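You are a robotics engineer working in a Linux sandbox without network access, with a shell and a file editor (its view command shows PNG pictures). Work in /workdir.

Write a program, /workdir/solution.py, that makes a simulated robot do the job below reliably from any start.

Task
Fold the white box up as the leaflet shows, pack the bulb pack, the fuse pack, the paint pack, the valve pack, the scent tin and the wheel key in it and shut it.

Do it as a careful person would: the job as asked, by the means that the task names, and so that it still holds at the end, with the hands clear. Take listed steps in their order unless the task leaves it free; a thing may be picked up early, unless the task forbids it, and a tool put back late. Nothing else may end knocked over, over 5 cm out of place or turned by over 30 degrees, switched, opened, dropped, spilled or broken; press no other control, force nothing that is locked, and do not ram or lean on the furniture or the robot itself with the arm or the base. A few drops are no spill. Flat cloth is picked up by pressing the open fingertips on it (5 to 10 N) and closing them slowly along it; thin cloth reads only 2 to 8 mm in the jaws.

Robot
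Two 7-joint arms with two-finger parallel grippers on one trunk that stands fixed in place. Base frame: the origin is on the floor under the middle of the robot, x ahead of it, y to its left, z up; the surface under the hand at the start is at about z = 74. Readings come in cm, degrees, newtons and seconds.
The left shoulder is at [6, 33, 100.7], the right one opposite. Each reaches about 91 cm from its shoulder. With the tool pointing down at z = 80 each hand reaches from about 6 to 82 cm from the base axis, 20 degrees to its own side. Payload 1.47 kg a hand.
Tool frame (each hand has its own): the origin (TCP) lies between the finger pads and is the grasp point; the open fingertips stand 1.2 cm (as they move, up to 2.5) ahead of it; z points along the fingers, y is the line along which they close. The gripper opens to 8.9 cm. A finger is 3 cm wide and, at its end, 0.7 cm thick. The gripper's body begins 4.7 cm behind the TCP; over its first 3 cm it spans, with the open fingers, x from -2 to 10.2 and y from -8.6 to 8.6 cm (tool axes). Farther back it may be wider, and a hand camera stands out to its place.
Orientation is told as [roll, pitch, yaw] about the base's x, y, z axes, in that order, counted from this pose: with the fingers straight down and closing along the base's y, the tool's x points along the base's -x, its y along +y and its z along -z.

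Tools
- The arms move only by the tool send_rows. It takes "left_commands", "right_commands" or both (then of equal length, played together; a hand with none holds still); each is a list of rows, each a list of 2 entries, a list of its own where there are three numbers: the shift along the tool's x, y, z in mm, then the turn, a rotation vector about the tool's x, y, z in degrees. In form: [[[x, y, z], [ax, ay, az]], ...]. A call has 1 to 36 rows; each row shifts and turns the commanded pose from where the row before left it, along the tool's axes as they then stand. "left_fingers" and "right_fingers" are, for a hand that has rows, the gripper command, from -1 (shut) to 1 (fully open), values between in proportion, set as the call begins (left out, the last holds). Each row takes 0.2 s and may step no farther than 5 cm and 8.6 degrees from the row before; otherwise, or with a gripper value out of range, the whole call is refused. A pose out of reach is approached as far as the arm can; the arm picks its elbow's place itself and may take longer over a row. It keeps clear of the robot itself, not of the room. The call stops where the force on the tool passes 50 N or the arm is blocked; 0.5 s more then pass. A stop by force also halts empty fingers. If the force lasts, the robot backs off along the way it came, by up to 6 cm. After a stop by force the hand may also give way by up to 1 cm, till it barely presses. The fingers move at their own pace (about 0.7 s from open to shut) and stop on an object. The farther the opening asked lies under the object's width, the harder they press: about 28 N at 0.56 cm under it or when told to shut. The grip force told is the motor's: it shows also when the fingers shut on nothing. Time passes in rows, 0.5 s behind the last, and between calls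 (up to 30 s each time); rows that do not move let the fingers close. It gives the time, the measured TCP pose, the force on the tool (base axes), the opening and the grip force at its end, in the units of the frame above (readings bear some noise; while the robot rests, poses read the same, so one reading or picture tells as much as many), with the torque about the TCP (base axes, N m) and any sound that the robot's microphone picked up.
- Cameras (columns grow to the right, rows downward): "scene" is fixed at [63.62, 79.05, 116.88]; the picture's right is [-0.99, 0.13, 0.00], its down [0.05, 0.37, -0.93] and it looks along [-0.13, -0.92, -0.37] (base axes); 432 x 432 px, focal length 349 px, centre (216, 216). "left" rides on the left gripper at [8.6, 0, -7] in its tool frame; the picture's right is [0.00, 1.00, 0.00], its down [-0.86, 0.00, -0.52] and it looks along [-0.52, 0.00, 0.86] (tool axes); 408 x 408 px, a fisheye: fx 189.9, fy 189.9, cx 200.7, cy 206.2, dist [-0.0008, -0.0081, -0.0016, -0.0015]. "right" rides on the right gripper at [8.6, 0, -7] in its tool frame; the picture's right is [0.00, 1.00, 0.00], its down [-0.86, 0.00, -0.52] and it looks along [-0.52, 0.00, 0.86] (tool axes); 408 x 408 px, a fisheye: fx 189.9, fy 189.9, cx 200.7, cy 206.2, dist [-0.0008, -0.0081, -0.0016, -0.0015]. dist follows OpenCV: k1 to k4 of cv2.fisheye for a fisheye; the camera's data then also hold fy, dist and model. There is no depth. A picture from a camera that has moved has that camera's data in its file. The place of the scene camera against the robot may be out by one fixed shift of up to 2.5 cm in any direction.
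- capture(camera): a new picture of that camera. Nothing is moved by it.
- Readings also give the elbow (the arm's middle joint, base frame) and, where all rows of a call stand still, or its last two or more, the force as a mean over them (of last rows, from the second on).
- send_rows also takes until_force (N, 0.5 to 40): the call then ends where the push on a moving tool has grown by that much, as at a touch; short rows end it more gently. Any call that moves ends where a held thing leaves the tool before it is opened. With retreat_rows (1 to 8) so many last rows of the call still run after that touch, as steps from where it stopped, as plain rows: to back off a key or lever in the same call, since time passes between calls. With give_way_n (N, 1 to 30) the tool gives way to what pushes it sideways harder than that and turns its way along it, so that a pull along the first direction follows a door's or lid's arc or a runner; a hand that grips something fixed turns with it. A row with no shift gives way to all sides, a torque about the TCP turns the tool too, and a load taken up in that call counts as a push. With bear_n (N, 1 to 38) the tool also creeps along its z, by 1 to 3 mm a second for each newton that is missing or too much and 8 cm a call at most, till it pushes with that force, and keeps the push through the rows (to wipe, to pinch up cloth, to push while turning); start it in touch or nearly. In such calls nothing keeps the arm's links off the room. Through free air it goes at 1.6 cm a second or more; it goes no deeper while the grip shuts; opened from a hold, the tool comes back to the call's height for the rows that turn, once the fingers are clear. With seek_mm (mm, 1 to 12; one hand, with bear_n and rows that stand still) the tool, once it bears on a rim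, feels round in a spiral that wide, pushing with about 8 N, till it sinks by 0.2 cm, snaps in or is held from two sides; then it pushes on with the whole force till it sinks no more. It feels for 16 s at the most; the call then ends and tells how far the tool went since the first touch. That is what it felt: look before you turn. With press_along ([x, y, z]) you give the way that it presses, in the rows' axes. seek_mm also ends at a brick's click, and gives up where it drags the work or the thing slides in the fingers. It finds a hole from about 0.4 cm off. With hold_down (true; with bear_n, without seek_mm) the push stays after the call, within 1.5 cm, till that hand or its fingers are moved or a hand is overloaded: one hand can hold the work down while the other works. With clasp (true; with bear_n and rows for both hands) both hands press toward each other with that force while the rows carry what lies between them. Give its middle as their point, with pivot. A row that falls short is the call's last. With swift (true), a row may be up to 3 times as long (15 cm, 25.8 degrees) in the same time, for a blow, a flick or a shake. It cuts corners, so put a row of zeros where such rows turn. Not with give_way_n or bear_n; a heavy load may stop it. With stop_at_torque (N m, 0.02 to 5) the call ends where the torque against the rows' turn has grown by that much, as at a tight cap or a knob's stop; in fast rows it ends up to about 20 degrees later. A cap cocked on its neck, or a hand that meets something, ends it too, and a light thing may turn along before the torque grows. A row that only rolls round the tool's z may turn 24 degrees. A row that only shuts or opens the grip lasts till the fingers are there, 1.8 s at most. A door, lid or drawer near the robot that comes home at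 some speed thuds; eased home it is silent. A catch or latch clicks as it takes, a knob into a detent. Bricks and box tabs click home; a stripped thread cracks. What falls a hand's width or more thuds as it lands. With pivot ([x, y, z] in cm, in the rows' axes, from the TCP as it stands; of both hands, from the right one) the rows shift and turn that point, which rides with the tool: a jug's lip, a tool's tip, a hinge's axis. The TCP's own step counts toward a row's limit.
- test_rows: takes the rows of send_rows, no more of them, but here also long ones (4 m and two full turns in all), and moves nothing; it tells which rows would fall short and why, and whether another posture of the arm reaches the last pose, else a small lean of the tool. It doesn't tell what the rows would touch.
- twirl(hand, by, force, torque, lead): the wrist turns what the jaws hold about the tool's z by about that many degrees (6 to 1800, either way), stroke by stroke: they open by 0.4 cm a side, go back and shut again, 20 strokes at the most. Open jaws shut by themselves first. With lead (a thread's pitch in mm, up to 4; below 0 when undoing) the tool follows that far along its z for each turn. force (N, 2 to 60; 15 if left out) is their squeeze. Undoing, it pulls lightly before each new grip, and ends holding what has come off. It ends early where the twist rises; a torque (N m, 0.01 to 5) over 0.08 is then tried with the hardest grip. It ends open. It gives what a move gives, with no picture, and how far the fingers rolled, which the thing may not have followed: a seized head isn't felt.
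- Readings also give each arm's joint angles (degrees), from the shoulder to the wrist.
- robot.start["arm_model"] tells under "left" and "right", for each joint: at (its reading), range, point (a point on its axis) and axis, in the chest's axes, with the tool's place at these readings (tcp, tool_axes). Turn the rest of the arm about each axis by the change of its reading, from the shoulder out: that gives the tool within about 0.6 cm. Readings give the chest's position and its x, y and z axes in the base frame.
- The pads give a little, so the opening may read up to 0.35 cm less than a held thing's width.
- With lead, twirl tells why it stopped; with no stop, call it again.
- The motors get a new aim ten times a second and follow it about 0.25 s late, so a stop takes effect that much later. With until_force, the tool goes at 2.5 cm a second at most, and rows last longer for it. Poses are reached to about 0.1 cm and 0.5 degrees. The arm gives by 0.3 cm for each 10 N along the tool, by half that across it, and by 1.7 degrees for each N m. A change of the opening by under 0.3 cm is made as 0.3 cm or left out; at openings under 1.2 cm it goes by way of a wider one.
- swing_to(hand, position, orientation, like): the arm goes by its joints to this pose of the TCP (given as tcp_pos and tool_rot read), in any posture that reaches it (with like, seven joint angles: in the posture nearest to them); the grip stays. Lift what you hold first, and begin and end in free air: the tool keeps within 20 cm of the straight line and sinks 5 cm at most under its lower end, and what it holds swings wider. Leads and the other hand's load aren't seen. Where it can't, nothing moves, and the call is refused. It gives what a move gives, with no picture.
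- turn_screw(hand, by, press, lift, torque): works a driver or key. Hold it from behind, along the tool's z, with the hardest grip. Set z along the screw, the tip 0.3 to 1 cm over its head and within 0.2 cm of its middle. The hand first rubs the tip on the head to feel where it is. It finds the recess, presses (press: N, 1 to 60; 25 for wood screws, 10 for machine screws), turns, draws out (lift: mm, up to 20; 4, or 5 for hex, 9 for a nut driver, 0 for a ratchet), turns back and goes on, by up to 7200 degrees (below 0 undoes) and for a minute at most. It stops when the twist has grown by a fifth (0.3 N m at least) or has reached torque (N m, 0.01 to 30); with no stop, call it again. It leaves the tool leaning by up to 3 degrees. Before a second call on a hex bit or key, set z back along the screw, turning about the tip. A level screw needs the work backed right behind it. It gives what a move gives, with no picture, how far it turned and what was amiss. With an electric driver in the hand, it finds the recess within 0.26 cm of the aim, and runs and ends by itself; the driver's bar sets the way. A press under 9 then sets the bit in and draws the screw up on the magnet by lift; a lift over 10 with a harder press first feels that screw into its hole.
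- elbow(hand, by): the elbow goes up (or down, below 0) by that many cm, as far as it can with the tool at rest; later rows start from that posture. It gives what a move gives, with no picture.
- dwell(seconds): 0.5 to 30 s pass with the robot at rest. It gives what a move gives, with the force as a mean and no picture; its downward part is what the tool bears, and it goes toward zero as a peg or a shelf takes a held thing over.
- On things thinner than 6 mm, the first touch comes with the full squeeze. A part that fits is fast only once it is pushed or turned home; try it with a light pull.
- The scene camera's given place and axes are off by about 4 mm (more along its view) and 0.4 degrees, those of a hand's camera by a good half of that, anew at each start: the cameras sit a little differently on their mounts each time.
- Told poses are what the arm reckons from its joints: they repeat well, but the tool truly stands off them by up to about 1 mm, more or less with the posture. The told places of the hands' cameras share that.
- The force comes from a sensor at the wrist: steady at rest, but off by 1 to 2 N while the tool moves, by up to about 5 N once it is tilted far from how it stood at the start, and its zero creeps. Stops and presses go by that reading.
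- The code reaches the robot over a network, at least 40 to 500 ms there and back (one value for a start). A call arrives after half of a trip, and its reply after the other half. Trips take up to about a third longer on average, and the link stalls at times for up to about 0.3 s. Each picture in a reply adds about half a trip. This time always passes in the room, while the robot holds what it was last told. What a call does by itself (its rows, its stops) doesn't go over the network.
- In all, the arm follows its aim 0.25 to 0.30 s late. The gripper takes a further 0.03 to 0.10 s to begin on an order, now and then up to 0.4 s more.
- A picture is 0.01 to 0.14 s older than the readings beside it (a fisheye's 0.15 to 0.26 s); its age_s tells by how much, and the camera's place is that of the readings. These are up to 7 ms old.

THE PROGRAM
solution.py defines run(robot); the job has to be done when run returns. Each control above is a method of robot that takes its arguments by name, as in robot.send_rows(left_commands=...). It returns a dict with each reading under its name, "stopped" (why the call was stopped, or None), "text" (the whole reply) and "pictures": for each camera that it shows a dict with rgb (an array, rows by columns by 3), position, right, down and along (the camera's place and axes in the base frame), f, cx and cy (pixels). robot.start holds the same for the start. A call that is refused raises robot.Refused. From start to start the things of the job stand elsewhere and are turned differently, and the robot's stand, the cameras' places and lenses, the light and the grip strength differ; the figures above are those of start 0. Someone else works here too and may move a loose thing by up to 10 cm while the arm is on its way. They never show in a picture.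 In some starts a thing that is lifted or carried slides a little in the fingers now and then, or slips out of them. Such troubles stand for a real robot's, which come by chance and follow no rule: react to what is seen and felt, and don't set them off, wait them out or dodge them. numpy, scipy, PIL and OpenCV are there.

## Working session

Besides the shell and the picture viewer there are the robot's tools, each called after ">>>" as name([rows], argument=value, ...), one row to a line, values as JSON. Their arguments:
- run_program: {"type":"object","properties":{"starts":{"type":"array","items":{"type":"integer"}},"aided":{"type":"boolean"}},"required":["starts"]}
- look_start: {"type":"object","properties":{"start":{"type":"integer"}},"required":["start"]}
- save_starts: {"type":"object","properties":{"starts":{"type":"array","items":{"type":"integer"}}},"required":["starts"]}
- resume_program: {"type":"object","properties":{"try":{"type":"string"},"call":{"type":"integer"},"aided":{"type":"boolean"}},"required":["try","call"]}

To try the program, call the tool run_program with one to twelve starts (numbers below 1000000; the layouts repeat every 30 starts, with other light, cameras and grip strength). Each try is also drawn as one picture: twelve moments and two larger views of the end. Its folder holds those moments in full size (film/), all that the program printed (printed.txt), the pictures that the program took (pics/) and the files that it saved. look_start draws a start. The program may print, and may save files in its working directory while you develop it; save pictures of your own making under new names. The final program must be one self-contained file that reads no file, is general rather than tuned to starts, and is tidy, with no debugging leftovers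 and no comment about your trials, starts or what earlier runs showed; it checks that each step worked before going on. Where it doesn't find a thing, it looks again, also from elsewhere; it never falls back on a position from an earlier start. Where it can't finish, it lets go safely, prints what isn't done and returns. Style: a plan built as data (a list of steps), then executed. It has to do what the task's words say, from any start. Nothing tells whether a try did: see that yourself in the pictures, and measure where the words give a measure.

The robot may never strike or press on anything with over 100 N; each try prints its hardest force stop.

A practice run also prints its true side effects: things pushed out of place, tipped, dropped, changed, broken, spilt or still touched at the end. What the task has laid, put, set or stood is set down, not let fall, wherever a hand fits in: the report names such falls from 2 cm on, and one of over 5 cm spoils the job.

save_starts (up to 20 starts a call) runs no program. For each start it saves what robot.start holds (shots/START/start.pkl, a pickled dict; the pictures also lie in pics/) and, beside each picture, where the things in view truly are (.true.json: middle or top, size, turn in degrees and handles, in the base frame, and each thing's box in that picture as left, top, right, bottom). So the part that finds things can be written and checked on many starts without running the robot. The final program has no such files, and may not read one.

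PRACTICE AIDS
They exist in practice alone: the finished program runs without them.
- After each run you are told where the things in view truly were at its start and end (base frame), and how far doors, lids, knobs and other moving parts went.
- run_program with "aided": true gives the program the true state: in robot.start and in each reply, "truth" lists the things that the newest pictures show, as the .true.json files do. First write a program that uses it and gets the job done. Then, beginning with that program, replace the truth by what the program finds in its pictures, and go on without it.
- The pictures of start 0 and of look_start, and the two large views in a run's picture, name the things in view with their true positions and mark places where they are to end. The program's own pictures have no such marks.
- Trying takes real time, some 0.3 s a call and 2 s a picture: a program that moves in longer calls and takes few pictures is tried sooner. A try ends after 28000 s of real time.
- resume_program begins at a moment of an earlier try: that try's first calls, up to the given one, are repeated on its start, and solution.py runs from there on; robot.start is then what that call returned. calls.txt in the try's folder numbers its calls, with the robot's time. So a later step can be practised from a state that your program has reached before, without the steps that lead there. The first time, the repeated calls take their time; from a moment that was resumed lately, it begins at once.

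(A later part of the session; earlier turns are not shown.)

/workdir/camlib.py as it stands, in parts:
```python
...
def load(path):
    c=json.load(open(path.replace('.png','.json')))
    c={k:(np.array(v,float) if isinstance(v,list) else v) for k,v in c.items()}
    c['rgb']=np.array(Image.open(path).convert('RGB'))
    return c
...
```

```bash
cd /workdir && ls && cat dev.py && cat e6.py && cat camlib.py && cat mont.py
```

```text
camlib.py
dev.py
e1.py
e2.py
e3.py
e4.py
e5.py
e6.py
mont.py
pics
runs
shots
solution.py
start0
t.py
tmp
import numpy as np, cv2
from scipy.spatial.transform import Rotation as Rot
np.set_printoptions(precision=2, suppress=True, linewidth=200)
R0 = np.diag([-1.0, 1.0, -1.0])
def rpy(r, p, y):
    return Rot.from_euler('xyz', [r, p, y], degrees=True).as_matrix() @ R0
def to_rpy(R):
    return Rot.from_matrix(R @ R0).as_euler('xyz', degrees=True)
def rot(axis, deg):
    a = np.asarray(axis, float)
    return Rot.from_rotvec(a / np.linalg.norm(a) * np.radians(deg)).as_matrix()
def turn(Ra, Rb):
    return np.degrees(Rot.from_matrix(Ra.T @ Rb).as_rotvec())
class Rig:
    def __init__(s, robot):
        s.r = robot; s.last = robot.start
        s.cmd = {h: s.pose(h) for h in ('left', 'right')}
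    def pose(s, h):
        return np.array(s.last[h + '_tcp_pos'], float), rpy(*s.last[h + '_tool_rot'])
    def force(s, h):
        return np.array(s.last[h + '_contact_force'], float)
    def show(s, tag, hands=('left', 'right')):
        L = s.last
        print(f"[{tag}] t={L['t']}", ' | '.join(f"{h[0]} p{L[h+'_tcp_pos']} r{L[h+'_tool_rot']} F{L[h+'_contact_force']} g{L[h+'_finger_gap']}/{L[h+'_grip_force']}" for h in hands), 'STOP ' + str(L['stopped']) if L['stopped'] else '', L.get('sound', ''))
    def go(s, left=None, right=None, lf=None, rf=None, step=4.0, ang=8.0, still=0, **kw):
        ways = {h: w for h, w in (('left', left), ('right', right)) if w is not None}
        ways = {h: ([w] if isinstance(w, tuple) else list(w)) for h, w in ways.items()}
        n = max(len(w) for w in ways.values())
        cur = {h: s.cmd[h] for h in ways}
        seq = {h: [] for h in ways}
        for i in range(n):
            tgt = {h: (w[min(i, len(w) - 1)] if w else cur[h]) for h, w in ways.items()}
            k = 1
            for h in ways:
                k = max(k, int(np.ceil(np.linalg.norm(tgt[h][0] - cur[h][0]) / step)), int(np.ceil(np.linalg.norm(turn(cur[h][1], tgt[h][1])) / ang)))
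            for h in ways:
                v = np.radians(turn(cur[h][1], tgt[h][1]))
                for j in range(1, k + 1):
                    seq[h].append((cur[h][0] + (np.asarray(tgt[h][0], float) - cur[h][0]) * j / k, cur[h][1] @ Rot.from_rotvec(v * j / k).as_matrix()))
                cur[h] = seq[h][-1]
        for h in ways:
            seq[h] += [cur[h]] * still
        N = len(next(iter(seq.values())))
        for a in range(0, N, 36):
            args = dict(kw)
            for h in ways:
                p, R = s.cmd[h]; rows = []
                for q, Q in seq[h][a:a + 36]:
                    rows.append([[float(x) for x in R.T @ (q - p) * 10], [float(x) for x in turn(R, Q)]])
                    p, R = q, Q
                args[h + '_commands'] = rows
                f = lf if h == 'left' else rf
                if f is not None: args[h + '_fingers'] = float(f)
                s.cmd[h] = (p, R)
            s.last = s.r.send_rows(**args)
            msg = tail(s.last)
            if msg and not ('until_force' in kw and 'as much as was asked' in msg and '/' not in msg): print('   !!', msg[:260])
            if msg and not s.last['stopped'] and 'short' in msg: raise RuntimeError('short')
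            if s.last['stopped'] or any(k in kw for k in ('bear_n', 'give_way_n')):
                for h in ways: s.cmd[h] = s.pose(h)
                if s.last['stopped']: break
        return s.last
    def cap(s, cam):
        r = s.r.capture(camera=cam)
        s.capr = r
        return r['pictures'][cam]
def P(x, y, z, r=0, p=0, w=0):
    return np.array([x, y, z], float), rpy(r, p, w)
SHORT={'inner wall':'IW','wall top':'WT','front wall':'FW','left front ear':'LFE','left back ear':'LBE','left lid wing':'LW','right front ear':'RFE','right back ear':'RBE','right lid wing':'RW','left side':'LS','right side':'RS','lid flap':'FL','lid':'LID','back wall':'BW'}
def truth(r):
    return {t['name']: t for t in r.get('truth', [])}
def angles(r):
    T = truth(r); b = T.get('white box')
    return (f"box{b['centre']} y{b['yaw']} t{b['tilt']} " if b else '') + ' '.join(f"{v}={T['white box '+k]['now']:.0f}" for k, v in SHORT.items() if 'white box ' + k in T)
def tail(r):
    L = r['text'].split('\n'); i = [k for k, l in enumerate(L) if l.startswith('chest axes')]
    return ' / '.join(L[i[0] + 1:]) if i else ''
class Box:
    def __init__(s, r):
        b = truth(r)['white box']; s.c = np.array(b['centre']); s.c[2] = 74; s.B = rot([0,0,1], b['yaw'])
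    def at(s, p, R, off=(0,0,2.5)):
        R = s.B @ R
        return s.c + s.B @ np.array(p, float) - R @ np.array(off, float), R
    def loc(s, pose, off=(0,0,2.5)):
        return s.B.T @ (pose[0] + pose[1] @ np.array(off, float) - s.c)
    def along(s, g, h, d):
        return [float(x) for x in g.cmd[h][1].T @ s.B @ np.array(d, float)]
X,Y,Z=np.eye(3)
def ahead(g): return np.sqrt(30.25-(g/2-0.895)**2)-2.95
def fcmd(g): return float(np.clip(g/4.44-1,-1,1))
def jaw(o, lean, s):
    """tool axes: closing along o, leaning outward by lean; s = +1: tool y points outward"""
    b=np.radians(lean); z=-(Z*np.cos(b)+o*np.sin(b)); n=o*np.cos(b)-Z*np.sin(b); y=s*n
    return np.c_[np.cross(y,z),y,z]
def mv(g,h,way,f=None,**kw):
    return g.go(**{h:way, h[0]+'f':f}, **kw)
SH={'left':np.array([6,33,0.]),'right':np.array([6,-33,0.])}
def hold(g,b,h,p,R,N=30,off=(0,0,2.48)):
    p=np.array(p,float)
    q,Q=b.at(p+Z*0.3,R,off); mv(g,h,[(q+Z*6,Q),(q+Z*0.4,Q)],-1)
    r=q-SH[h]; r[2]=0; r/=np.linalg.norm(r)
    mv(g,h,[(q,Q),(q-N/17*(Z+0.5*r),Q)],step=0.5)
def edge(o,lean,s):
    """narrow side toward the flap; s=+1: camera side outward"""
    b=np.radians(lean); z=-(Z*np.cos(b)+o*np.sin(b)); x=s*(o*np.cos(b)-Z*np.sin(b))
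    return np.c_[x,np.cross(z,x),z]

def drag(g,h,b,goal,yaw,grip=(0,5),N=9):
    gap=5.0; off=(0,0,ahead(gap)); R=rpy(0,0,0) if abs(np.degrees(np.arctan2(b.B[1,0],b.B[0,0])))<90 else rpy(0,0,180)
    p=np.array([grip[0],grip[1],0.3]); q,Q=b.at(p,R,off)
    mv(g,h,[(q+Z*8,Q),(q+Z*0.4,Q)],fcmd(gap))
    def pen(q):
        r=q-SH[h]; r[2]=0; r/=np.linalg.norm(r); return q-N/17*(Z+0.5*r)
    mv(g,h,[(pen(q),Q)],step=0.4)
    b.c=np.array([goal[0],goal[1],74.]); b.B=rot(Z,yaw); q,Q=b.at(p,R,off)
    mv(g,h,[(pen(q),Q)],step=1.0,ang=3)
    mv(g,h,[(q,Q),(q+Z*8,Q)])
def run(robot):
    g = Rig(robot)
    b = Box(robot.start)
    g.go(right=P(45,-35,100))
    drag(g,'left',b,(52.5,-7),0); g.cap('left'); print(angles(g.capr))
    b = Box(g.capr); at = b.at; B=b.B
    h='right'; o=X; H=o*10.16; L=4.8; s=1
    off=(-s*1.48,0,2.48); R=rpy(0,0,0); R=edge(o,-8,-1); off=(1.48,0,2.48)
    def rep(tag):
        g.cap(h); T=truth(g.capr); a=T['white box right side']['now']; A=np.radians(a); F=-B.T@g.force(h); p=b.loc(g.pose(h),off)
        print(tag, p, F, 'a',a,'Ft %.1f Fr %.1f slip %.2f'%(F[2]*np.cos(A)-F[0]*np.sin(A),-F[0]*np.cos(A)-F[2]*np.sin(A),p[2]-L*np.sin(A)), B.T@g.force('left'), T['white box']['centre'][:2], T['white box']['yaw'])
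        return p[2]-L*np.sin(A)
    hold(g,b,'left',[-7,0,0],rot(X,-22)@rpy(0,0,90),off=(-1.48,0,2.48)); g.show('hold',['left'])
    mv(g,h,[at(H+o*(L+0.6)+Z*12-Y*10,R,off),at(H+o*(L+0.6)+Z*6,R,off)],-1)
    mv(g,h,[at(H+o*(L+0.6)+Z*1,R,off),at(H+o*(L+0.6)+Z*0.04,R,off)]); rep('down')
    mv(g,h,[at(H+o*(L-1.0)+Z*0.04,R,off)],step=0.3); rep('push')
    last=0
    for a in (6,12,18,24,30,36,42):
        way=[at(H+(o*np.cos(t)+Z*np.sin(t))*(L-0.0)-o*1.0+Z*0.04,R,off) for t in np.radians(np.linspace(last,a,4)[1:])]; last=a
        mv(g,h,way,still=2)
        if rep(a)>0.6: break
    mv(g,h,[at(H+o*(L+1)+Z*2.5,R,off),at(H+o*(L+1)+Z*0.2,R,off)]); rep('free')
    g.last=robot.dwell(seconds=10); rep('later')
import numpy as np, cv2, json
from PIL import Image
def load(path):
    c=json.load(open(path.replace('.png','.json')))
    c={k:(np.array(v,float) if isinstance(v,list) else v) for k,v in c.items()}
    c['rgb']=np.array(Image.open(path).convert('RGB'))
    return c
def axes(c): return np.array([c['right'],c['down'],c['along']],float)
def project(c,P):
    q=(np.asarray(P,float)-c['position'])@axes(c).T
    if 'dist' in c:
        r=np.hypot(q[...,0],q[...,1])+1e-12; th=np.arctan2(r,q[...,2]); k=c['dist']; t2=th*th
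        d=th*(1+t2*(k[0]+t2*(k[1]+t2*(k[2]+t2*k[3]))))
        return np.stack([c['cx']+c['f']*d*q[...,0]/r,c['cy']+c['fy']*d*q[...,1]/r],-1)
    return np.stack([c['cx']+c['f']*q[...,0]/q[...,2],c['cy']+c['f']*q[...,1]/q[...,2]],-1)
def rays(c,uv):
    uv=np.asarray(uv,float)
    x=(uv[...,0]-c['cx'])/c['f']; y=(uv[...,1]-c['cy'])/c.get('fy',c['f'])
    if 'dist' in c:
        d=np.hypot(x,y)+1e-12; th=d.copy(); k=c['dist']
        for _ in range(8):
            t2=th*th; th=d/(1+t2*(k[0]+t2*(k[1]+t2*(k[2]+t2*k[3]))))
        q=np.stack([np.sin(th)*x/d,np.sin(th)*y/d,np.cos(th)],-1)
    else:
        q=np.stack([x,y,np.ones_like(x)],-1); q/=np.linalg.norm(q,axis=-1,keepdims=True)
    return q@axes(c)
def onplane(c,uv,z):
    d=rays(c,uv); t=(z-c['position'][2])/d[...,2]
    return c['position']+d*t[...,None]
def warp(c,origin,ex,ey,w,h,res):
    u,v=np.meshgrid(np.arange(int(w/res))*res,np.arange(int(h/res))*res)
    P=np.asarray(origin)+u[...,None]*np.asarray(ex)+v[...,None]*np.asarray(ey)
    uv=project(c,P).astype(np.float32)
    return cv2.remap(c['rgb'],uv[...,0],uv[...,1],cv2.INTER_CUBIC)
import sys
from PIL import Image, ImageDraw
def mont(files,out,cols=3,scale=1.5,crop=None):
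    ims=[Image.open(f).convert('RGB') for f in files]
    if crop: ims=[i.crop(crop) for i in ims]
    w=int(max(i.width for i in ims)*scale); h=int(max(i.height for i in ims)*scale)
    cols=min(cols,len(ims))
    M=Image.new('RGB',(w*cols,h*((len(ims)+cols-1)//cols)))
    for k,i in enumerate(ims):
        j=i.resize((int(i.width*scale),int(i.height*scale)),Image.LANCZOS)
        ImageDraw.Draw(j).text((3,3),files[k].split('/')[-1],fill=(255,0,0))
        M.paste(j,(w*(k%cols),h*(k//cols)))
    M.save(out)
if __name__=='__main__':
    mont(sys.argv[4:],sys.argv[1],int(sys.argv[2]),float(sys.argv[3]))
```

View /workdir/start0/pics/000_scene.png

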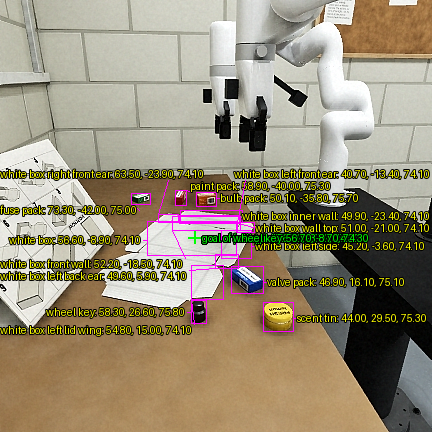

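```bash
cd /workdir && ls tmp | head -80; ls runs; ls runs/013_start28 runs/013_start28/*/ | head -60; cat shots/0/pics/000_scene.true.json | head -c 5000
```

```text
a.png
all.txt
b.png
b014.png
b016.png
b018.png
m0.png
m1.png
s0_left.png
s0_right.png
s0_scene.png
003_start0
004_start28
005_start0
006_start7
007_start7
008_start7
009_start7
010_start7
011_start7
012_start12
013_start28
runs/013_start28:
calls.txt
film
film.png
pics
printed.txt
solution.py

runs/013_start28/film/:
00_0s.png
01_6s.png
02_6s.png
03_13s.png
04_13s.png
05_20s.png
06_20s.png
07_25s.png
08_25s.png
09_38s.png
10_38s.png
11_38s.png

runs/013_start28/pics/:
000_left.json
000_left.png
000_right.json
000_right.png
000_scene.json
000_scene.png
007_left.json
007_left.png
014_right.json
014_right.png
016_right.json
016_right.png
018_right.json
018_right.png
021_right.json
021_right.png
023_right.json
023_right.png
026_right.json
026_right.png
{"time_s": 0.0, "things": [{"name": "white box", "centre": [56.6, -8.9, 74.1], "size": [20.3, 16.3, 0.3], "yaw": -25.0, "tilt": 0, "foot_top_z": [74.0, 74.3], "box": [147, 221, 236, 255]}, {"name": "bulb pack", "centre": [50.1, -35.8, 75.7], "size": [6.2, 3.8, 3.4], "yaw": 9.0, "tilt": 0, "foot_top_z": [74.0, 77.4], "box": [196, 192, 216, 206]}, {"name": "white box inside", "top": [56.7, -8.7, 74.3], "size": [17.6, 12.6], "yaw": -25.0}, {"name": "fuse pack", "centre": [73.3, -42.0, 75.0], "size": [5.2, 4.0, 2.0], "yaw": -138.0, "tilt": 0, "foot_top_z": [74.0, 76.0], "box": [131, 193, 150, 204]}, {"name": "paint pack", "centre": [58.9, -40.0, 75.3], "size": [8.4, 2.7, 2.7], "yaw": 77.0, "tilt": 0, "foot_top_z": [74.0, 76.7], "box": [175, 190, 186, 205]}, {"name": "valve pack", "centre": [46.9, 16.1, 75.1], "size": [7.0, 3.6, 2.2], "yaw": -67.0, "tilt": 0, "foot_top_z":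 [74.0, 76.2], "box": [231, 266, 263, 293]}, {"name": "scent tin", "centre": [44.0, 29.5, 75.3], "size": [5.2, 5.2, 2.7], "yaw": 1.0, "tilt": 0, "foot_top_z": [74.0, 76.7], "box": [263, 302, 293, 331]}, {"name": "wheel key", "centre": [58.3, 26.6, 75.8], "size": [2.8, 2.8, 3.6], "yaw": 89.0, "tilt": 0, "foot_top_z": [74.0, 77.6], "box": [191, 300, 206, 323]}, {"name": "white box inner wall", "centre": [49.9, -23.4, 74.1], "handles": [[49.2, -24.8, 74.1]], "moves": "turns", "axis": [-0.91, 0.42, 0.0], "pivot": [50.9, -21.3, 74.1], "now": 0.0, "shut_open": [90.0, 0.0], "box": [180, 210, 242, 222]}, {"name": "white box wall top", "centre": [51.0, -21.0, 74.1], "moves": "turns", "axis": [-0.91, 0.42, 0.0], "pivot": [51.2, -20.7, 74.1], "now": -0.0, "shut_open": [90.0, 0.0], "box": [179, 215, 239, 223]}, {"name": "white box front wall", "centre": [52.2, -18.5, 74.1], "moves": "turns", "axis": [-0.91, 0.42, 0.0], "pivot": [53.2, -16.3, 74.1], "now": -0.0, "shut_open": [90.0, 0.0], "box": [172, 216, 240, 230]}, {"name": "white box left front ear", "centre": [40.7, -13.4, 74.1], "handles": [[40.6, -15.9, 74.1]], "moves": "turns", "axis": [-0.91, 0.42, 0.0], "pivot": [41.8, -10.7, 74.1], "now": -0.0, "shut_open": [90.0, 0.0], "box": [237, 222, 254, 232]}, {"name": "white box left back ear", "centre": [49.6, 5.9, 74.1], "handles": [[51.3, 7.4, 74.1]], "moves": "turns", "axis": [0.91, -0.42, 0.0], "pivot": [48.4, 3.5, 74.1], "now": 0.0, "shut_open": [90.0, 0.0], "box": [215, 254, 238, 268]}, {"name": "white box left lid wing", "centre": [54.8, 15.0, 74.1], "handles": [[54.1, 16.5, 74.1]], "moves": "turns", "axis": [0.42, 0.91, 0.0], "pivot": [56.4, 13.9, 74.1], "now": 0.0, "shut_open": [90.0, 0.0], "box": [191, 265, 223, 299]}, {"name": "white box right front ear", "centre": [63.5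, -23.9, 74.1], "handles": [[62.2, -25.8, 74.1]], "moves": "turns", "axis": [-0.91, 0.42, 0.0], "pivot": [64.8, -21.3, 74.1], "now": -0.0, "shut_open": [90.0, 0.0], "box": [158, 214, 178, 222]}, {"name": "white box left side", "centre": [45.2, -3.6, 74.1], "moves": "turns", "axis": [0.42, 0.91, 0.0], "pivot": [47.4, -4.6, 74.1], "now": 0.0, "shut_open": [90.0, 0.0], "box": [221, 230, 251, 258]}]}
```

View /workdir/tmp/a.png

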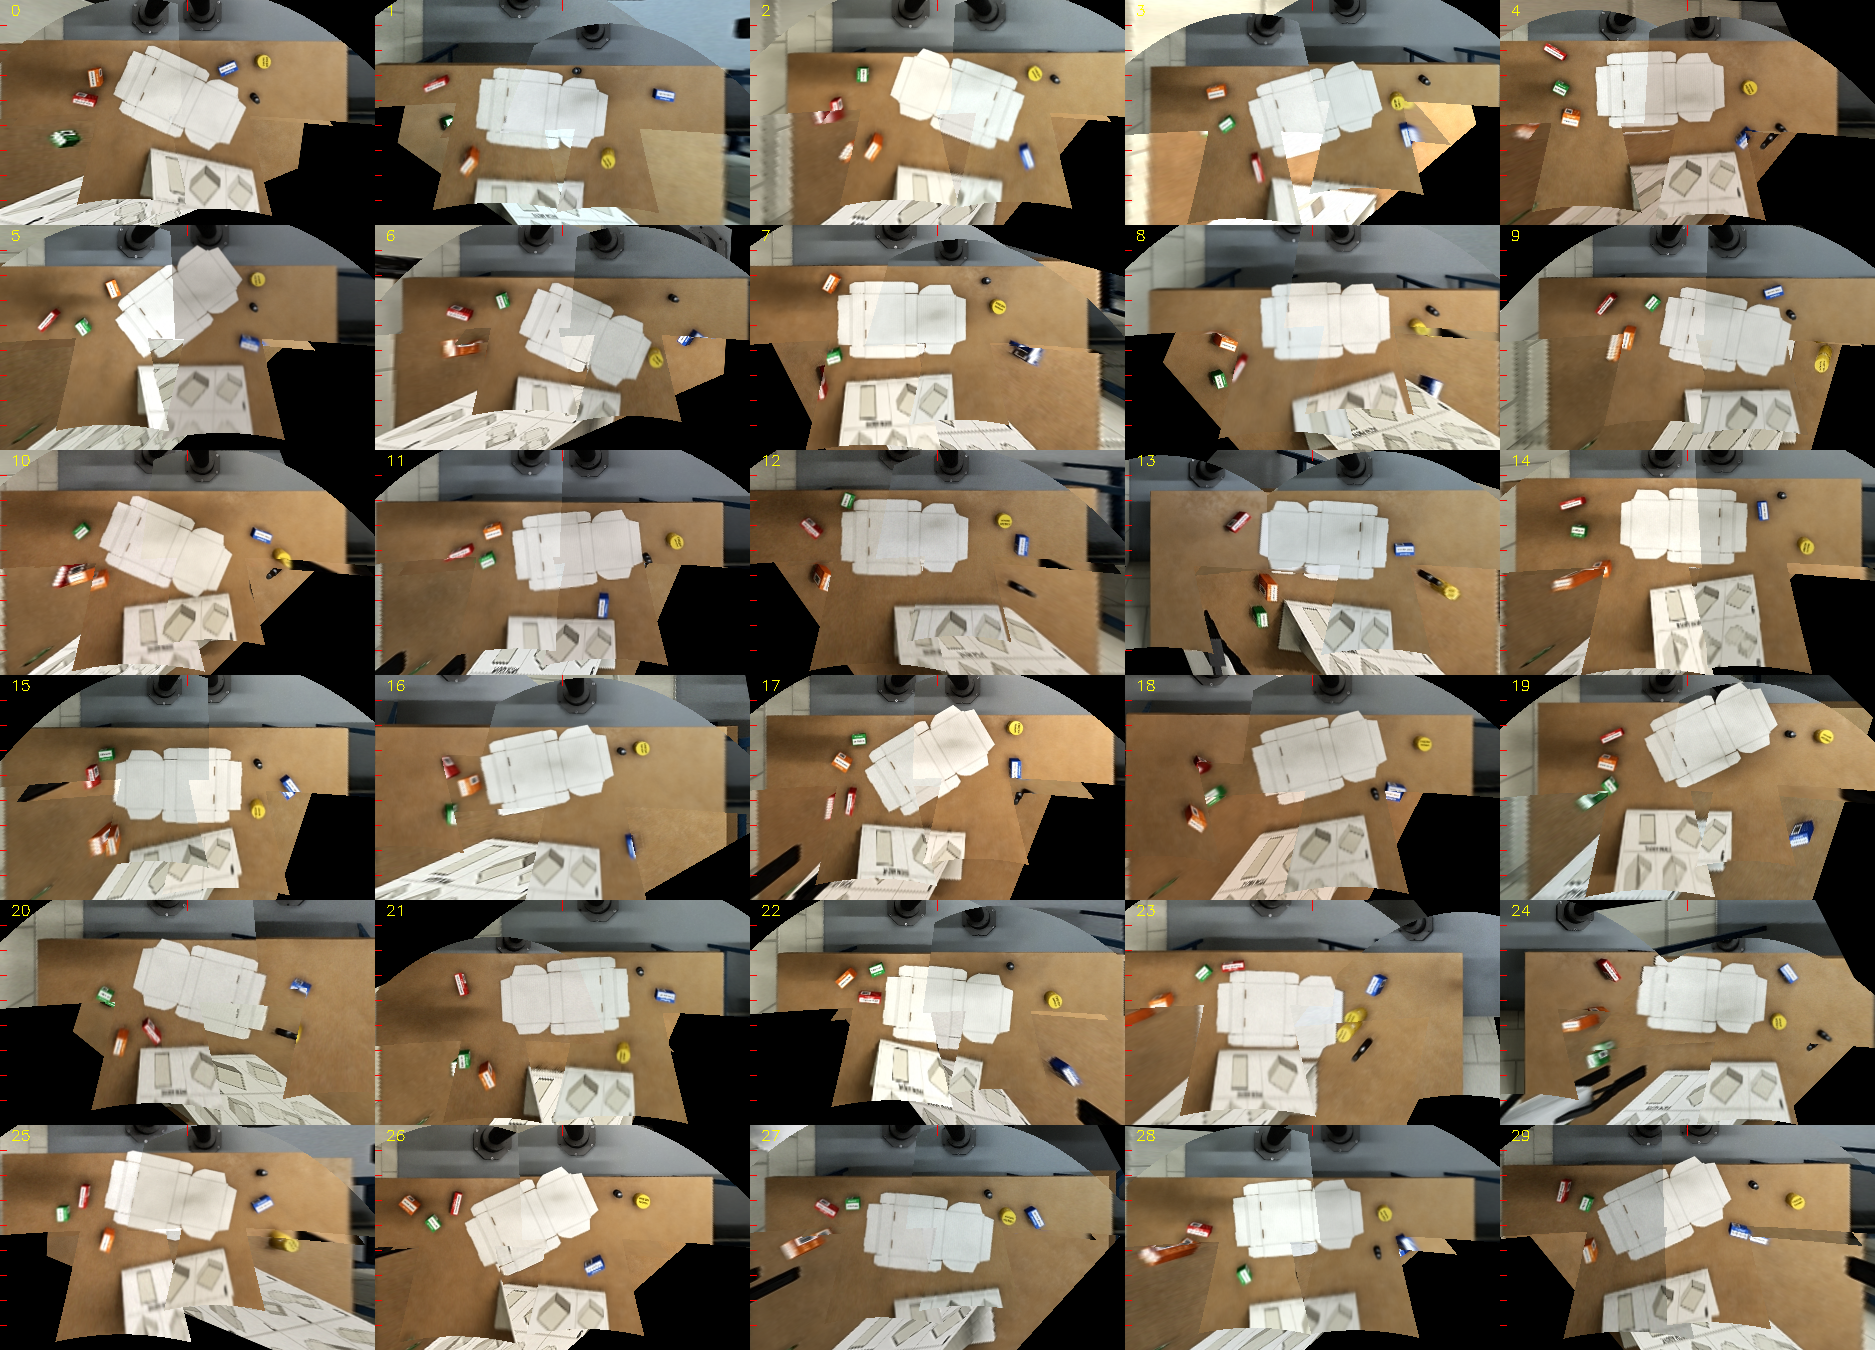

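View /workdir/runs/013_start28/film.png

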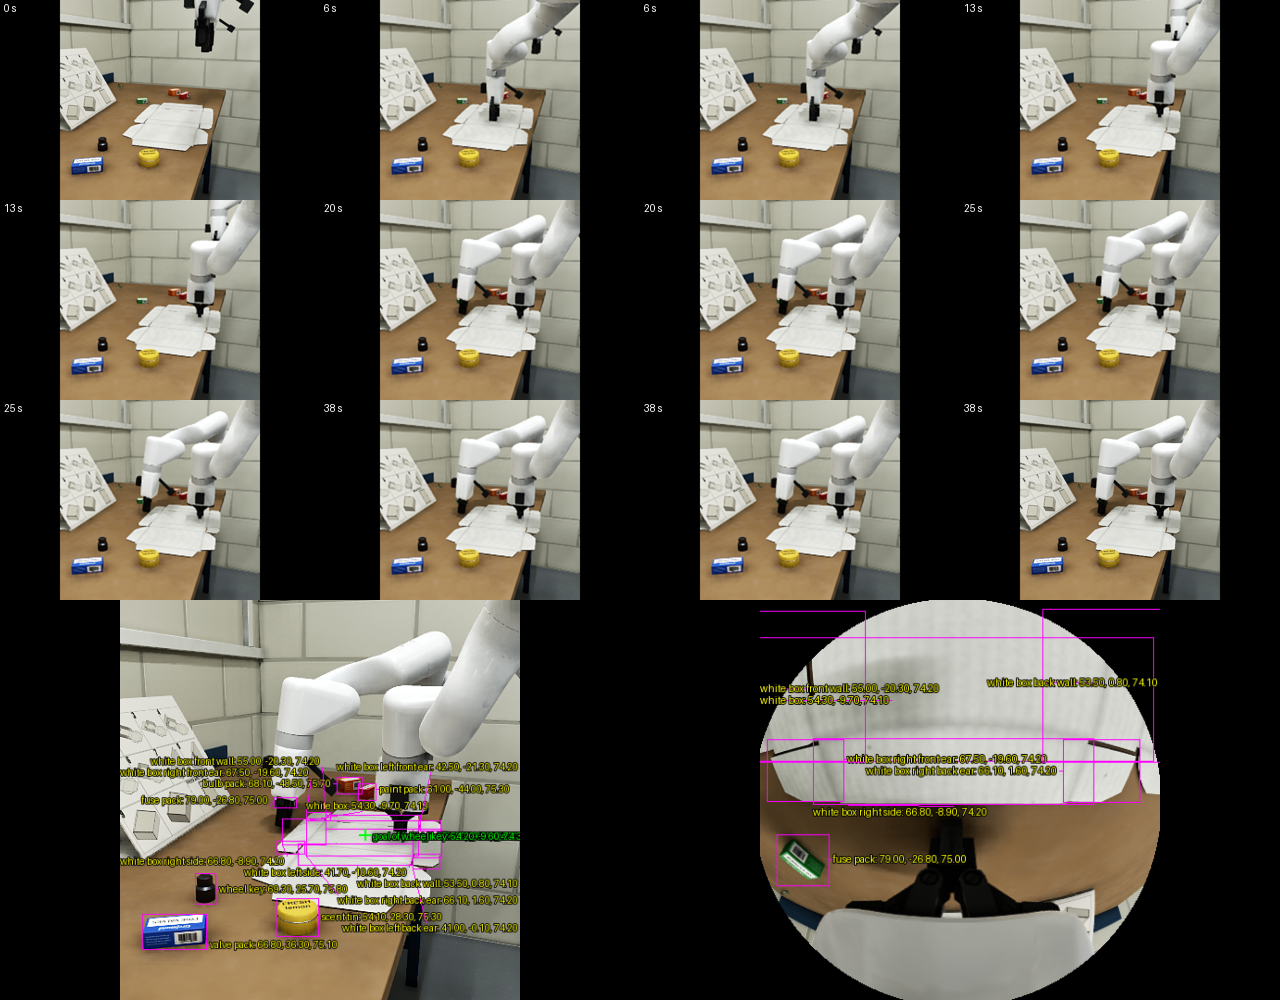

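```bash
cd /workdir && python3 -c "
from PIL import Image
import glob
for f in sorted(glob.glob('tmp/*.png')): print(f, Image.open(f).size)
"; ls runs/003_start0/pics runs/004_start28/pics runs/005_start0/pics | head -70; cat e5.py
```

```text
tmp/a.png (1875, 1350)
tmp/b.png (1400, 600)
tmp/b014.png (1400, 900)
tmp/b016.png (1400, 900)
tmp/b018.png (1400, 900)
tmp/m0.png (2040, 1224)
tmp/m1.png (2040, 1224)
tmp/s0_left.png (1224, 1224)
tmp/s0_right.png (1224, 1224)
tmp/s0_scene.png (1296, 1296)
runs/003_start0/pics:
000_left.json
000_left.png
000_right.json
000_right.png
000_scene.json
000_scene.png
002_left.json
002_left.png
004_left.json
004_left.png
007_left.json
007_left.png
009_left.json
009_left.png
011_left.json
011_left.png
014_left.json
014_left.png
016_left.json
016_left.png
018_left.json
018_left.png
021_left.json
021_left.png
022_scene.json
022_scene.png
027_scene.json
027_scene.png
030_scene.json
030_scene.png
033_scene.json
033_scene.png
035_scene.json
035_scene.png
037_scene.json
037_scene.png

runs/004_start28/pics:
000_left.json
000_left.png
000_right.json
000_right.png
000_scene.json
000_scene.png
002_scene.json
002_scene.png
004_scene.json
004_scene.png
006_scene.json
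006_scene.png
019_right.json
019_right.png
021_right.json
021_right.png
023_right.json
023_right.png
026_right.json
026_right.png
028_right.json
028_right.png
030_right.json
030_right.png
033_right.json
033_right.png
034_scene.json
034_scene.png

runs/005_start0/pics:
000_left.json
def run(robot):
    g = Rig(robot)
    h='left'; c=np.array([52,45,74.])
    def probe(R,gap,off):
        off=np.array(off,float)
        mv(g,h,[(c+Z*2-R@off,R)],fcmd(gap) if gap else -1)
        mv(g,h,[(c+Z*0.5-R@off,R)])
        mv(g,h,[(c-Z*1.5-R@off,R)],until_force=2,step=0.15)
        p,Q=g.pose(h); z0=(p+Q@off-c)[2]; f0=g.force(h)[2]; g0=g.last[h+'_finger_gap']
        p,Q=g.cmd[h]; mv(g,h,[(p-Z*0.6,Q)],step=0.3,still=2)
        p,Q=g.pose(h); print('  z %.2f F %.1f gap %.2f| pressed z %.2f'%(z0,f0,g0,(p+Q@off-c)[2]), g.force(h), g.last[h+'_finger_gap'], g.last[h+'_grip_force'])
        mv(g,h,[(c+Z*2-R@off,R)])
    mv(g,h,[P(52,45,95)])
    for gap in (0,5):
        for a in (0,10,25,40,55):
            if gap and a>45: continue
            print('gap',gap,'roll',a,end=''); probe(rpy(-a,0,0),gap,(0,gap/2,ahead(gap)))
    for a in (10,25,45):
        print('pitch',a,end=''); probe(rpy(0,a,0),0,(-1.5,0,ahead(0)))
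```

View /workdir/tmp/b.png

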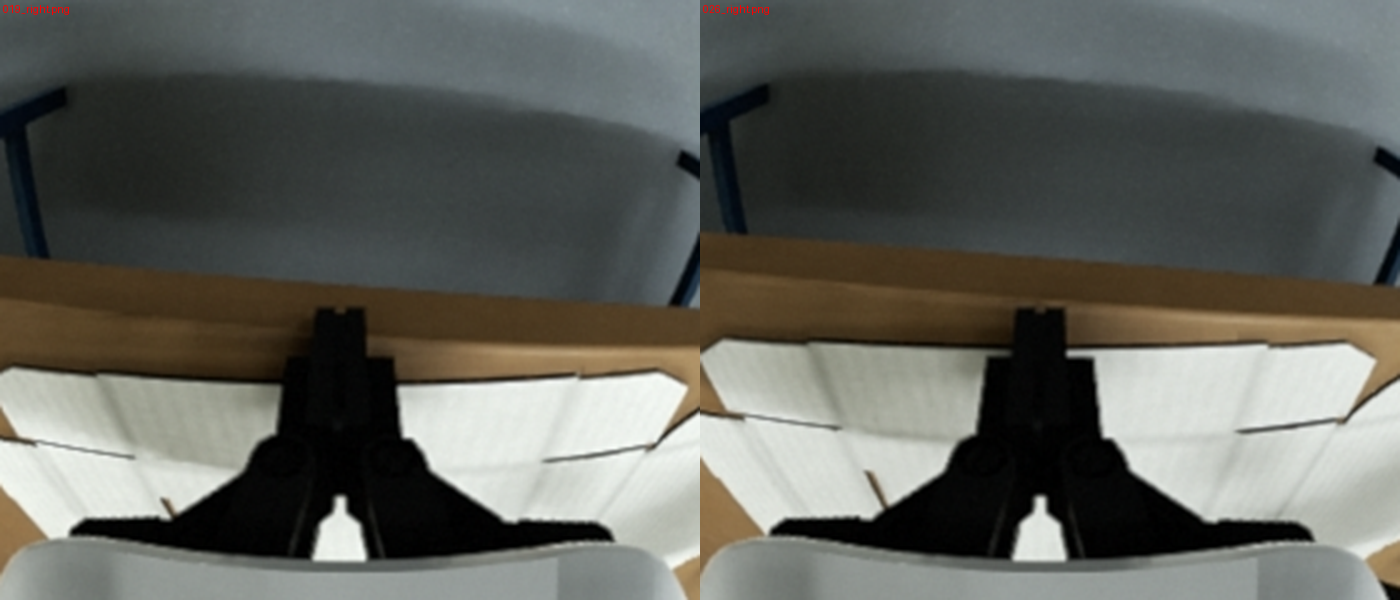

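View /workdir/tmp/b016.png

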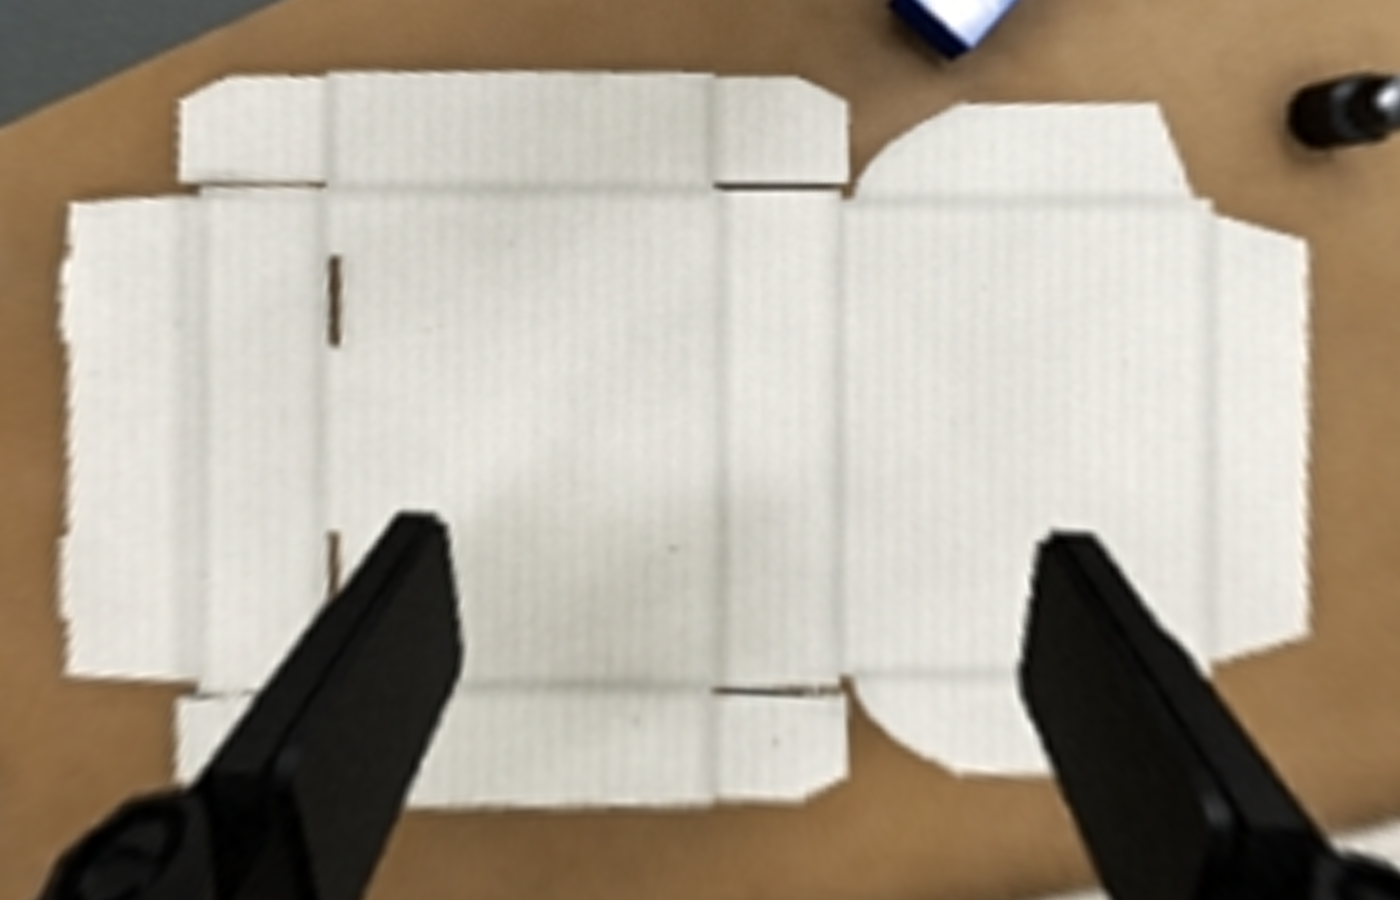

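```bash
cd /workdir && python3 - <<'E'
import pickle,json,numpy as np
s=pickle.load(open('shots/0/start.pkl','rb'))
print(s['arm_model']['left'])
print([k for k in s])
for i in range(30):
    T={}
    for c in ('scene','left','right'):
        for t in json.load(open(f'shots/{i}/pics/000_{c}.true.json'))['things']: T[t['name']]=t
    b=T['white box']; print(i,b['centre'][:2],b['yaw'],end=' | ')
E
cat runs/013_start28/calls.txt | head -20; grep -h -i "short\|reach" runs/*/printed.txt | head
```

```text
{'at': [28.75, -3.49, 2.56, 109.13, 0.14, 74.29, -148.79], 'range': [[-175.0, 175.0], [-116.0, 118.0], [-175.0, 175.0], [-3.0, 181.0], [-175.0, 175.0], [-95.0, 178.0], [-175.0, 175.0]], 'point': [[6.0, 33.0, 0.0], [6.0, 33.0, 0.0], [4.44, 33.86, 29.25], [8.91, 31.13, 29.57], [38.88, 12.91, 27.79], [38.88, 12.91, 27.79], [45.39, 8.97, 18.1]], 'axis': [[0.0, 0.0, -1.0], [0.481, 0.8767, 0.0], [0.0534, -0.0293, -0.9981], [0.5197, 0.8544, 0.0027], [-0.8231, 0.4998, 0.2696], [0.5191, 0.8547, 0.0004], [-0.0012, 0.0002, 1.0]], 'slides': [False, False, False, False, False, False, False], 'tcp': [45.4, 8.96, 3.12], 'tool_axes': [[-1.0, 0.0011, -0.0012], [0.0011, 1.0, -0.0002], [0.0012, -0.0002, -1.0]]}
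['stopped', 'text', 't', 'left_tcp_pos', 'left_tool_rot', 'left_contact_force', 'left_torque', 'left_finger_gap', 'left_grip_force', 'left_joint angles', 'left_elbow', 'right_tcp_pos', 'right_tool_rot', 'right_contact_force', 'right_torque', 'right_finger_gap', 'right_grip_force', 'right_joint angles', 'right_elbow', 'chest position', 'chest axes', 'pictures', 'arm_model']
0 [56.6, -8.9] -25.0 | 1 [62.6, -14.9] -6.0 | 2 [60.8, 14.4] 160.0 | 3 [64.6, -5.6] 15.0 | 4 [55.6, -17.9] 2.0 | 5 [54.5, -8.8] 37.0 | 6 [61.3, 2.9] -23.0 | 7 [57.3, -21.2] 0.0 | 8 [58.1, -1.5] 2.0 | 9 [61.4, 8.6] -11.0 | 10 [56.3, -14.6] -23.0 | 11 [60.2, -0.9] 6.0 | 12 [54.6, -20.2] -1.0 | 13 [55.5, 11.2] 176.0 | 14 [50.1, 5.3] 178.0 | 15 [63.9, 3.3] 179.0 | 16 [58.8, -12.9] 12.0 | 17 [57.1, -9.1] 31.0 | 18 [54.1, -3.3] 14.0 | 19 [46.3, 3.4] 25.0 | 20 [55.2, 11.7] 166.0 | 21 [58.2, 7.8] -177.0 | 22 [61.4, -2.8] -5.0 | 23 [63.5, -19.6] -2.0 | 24 [57.5, -1.0] -5.0 | 25 [47.1, -13.7] -12.0 | 26 [60.1, -18.6] 25.0 | 27 [62.8, -10.6] -6.0 | 28 [57.4, -12.4] 5.0 | 29 [55.7, -15.6] 24.0 | 1 1.2 s send_rows
2 4.9 s send_rows
3 6.2 s send_rows
4 8.4 s send_rows
5 9.7 s send_rows
6 9.8 s capture
7 13.5 s send_rows
8 15.2 s send_rows
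9 18.2 s send_rows
10 19.5 s send_rows
11 19.6 s capture
12 21.6 s send_rows
13 21.7 s capture
14 23.4 s send_rows
15 23.6 s capture
16 25.3 s send_rows
17 25.6 s capture
18 26.7 s send_rows
19 26.9 s capture
20 37.5 s dwell
```

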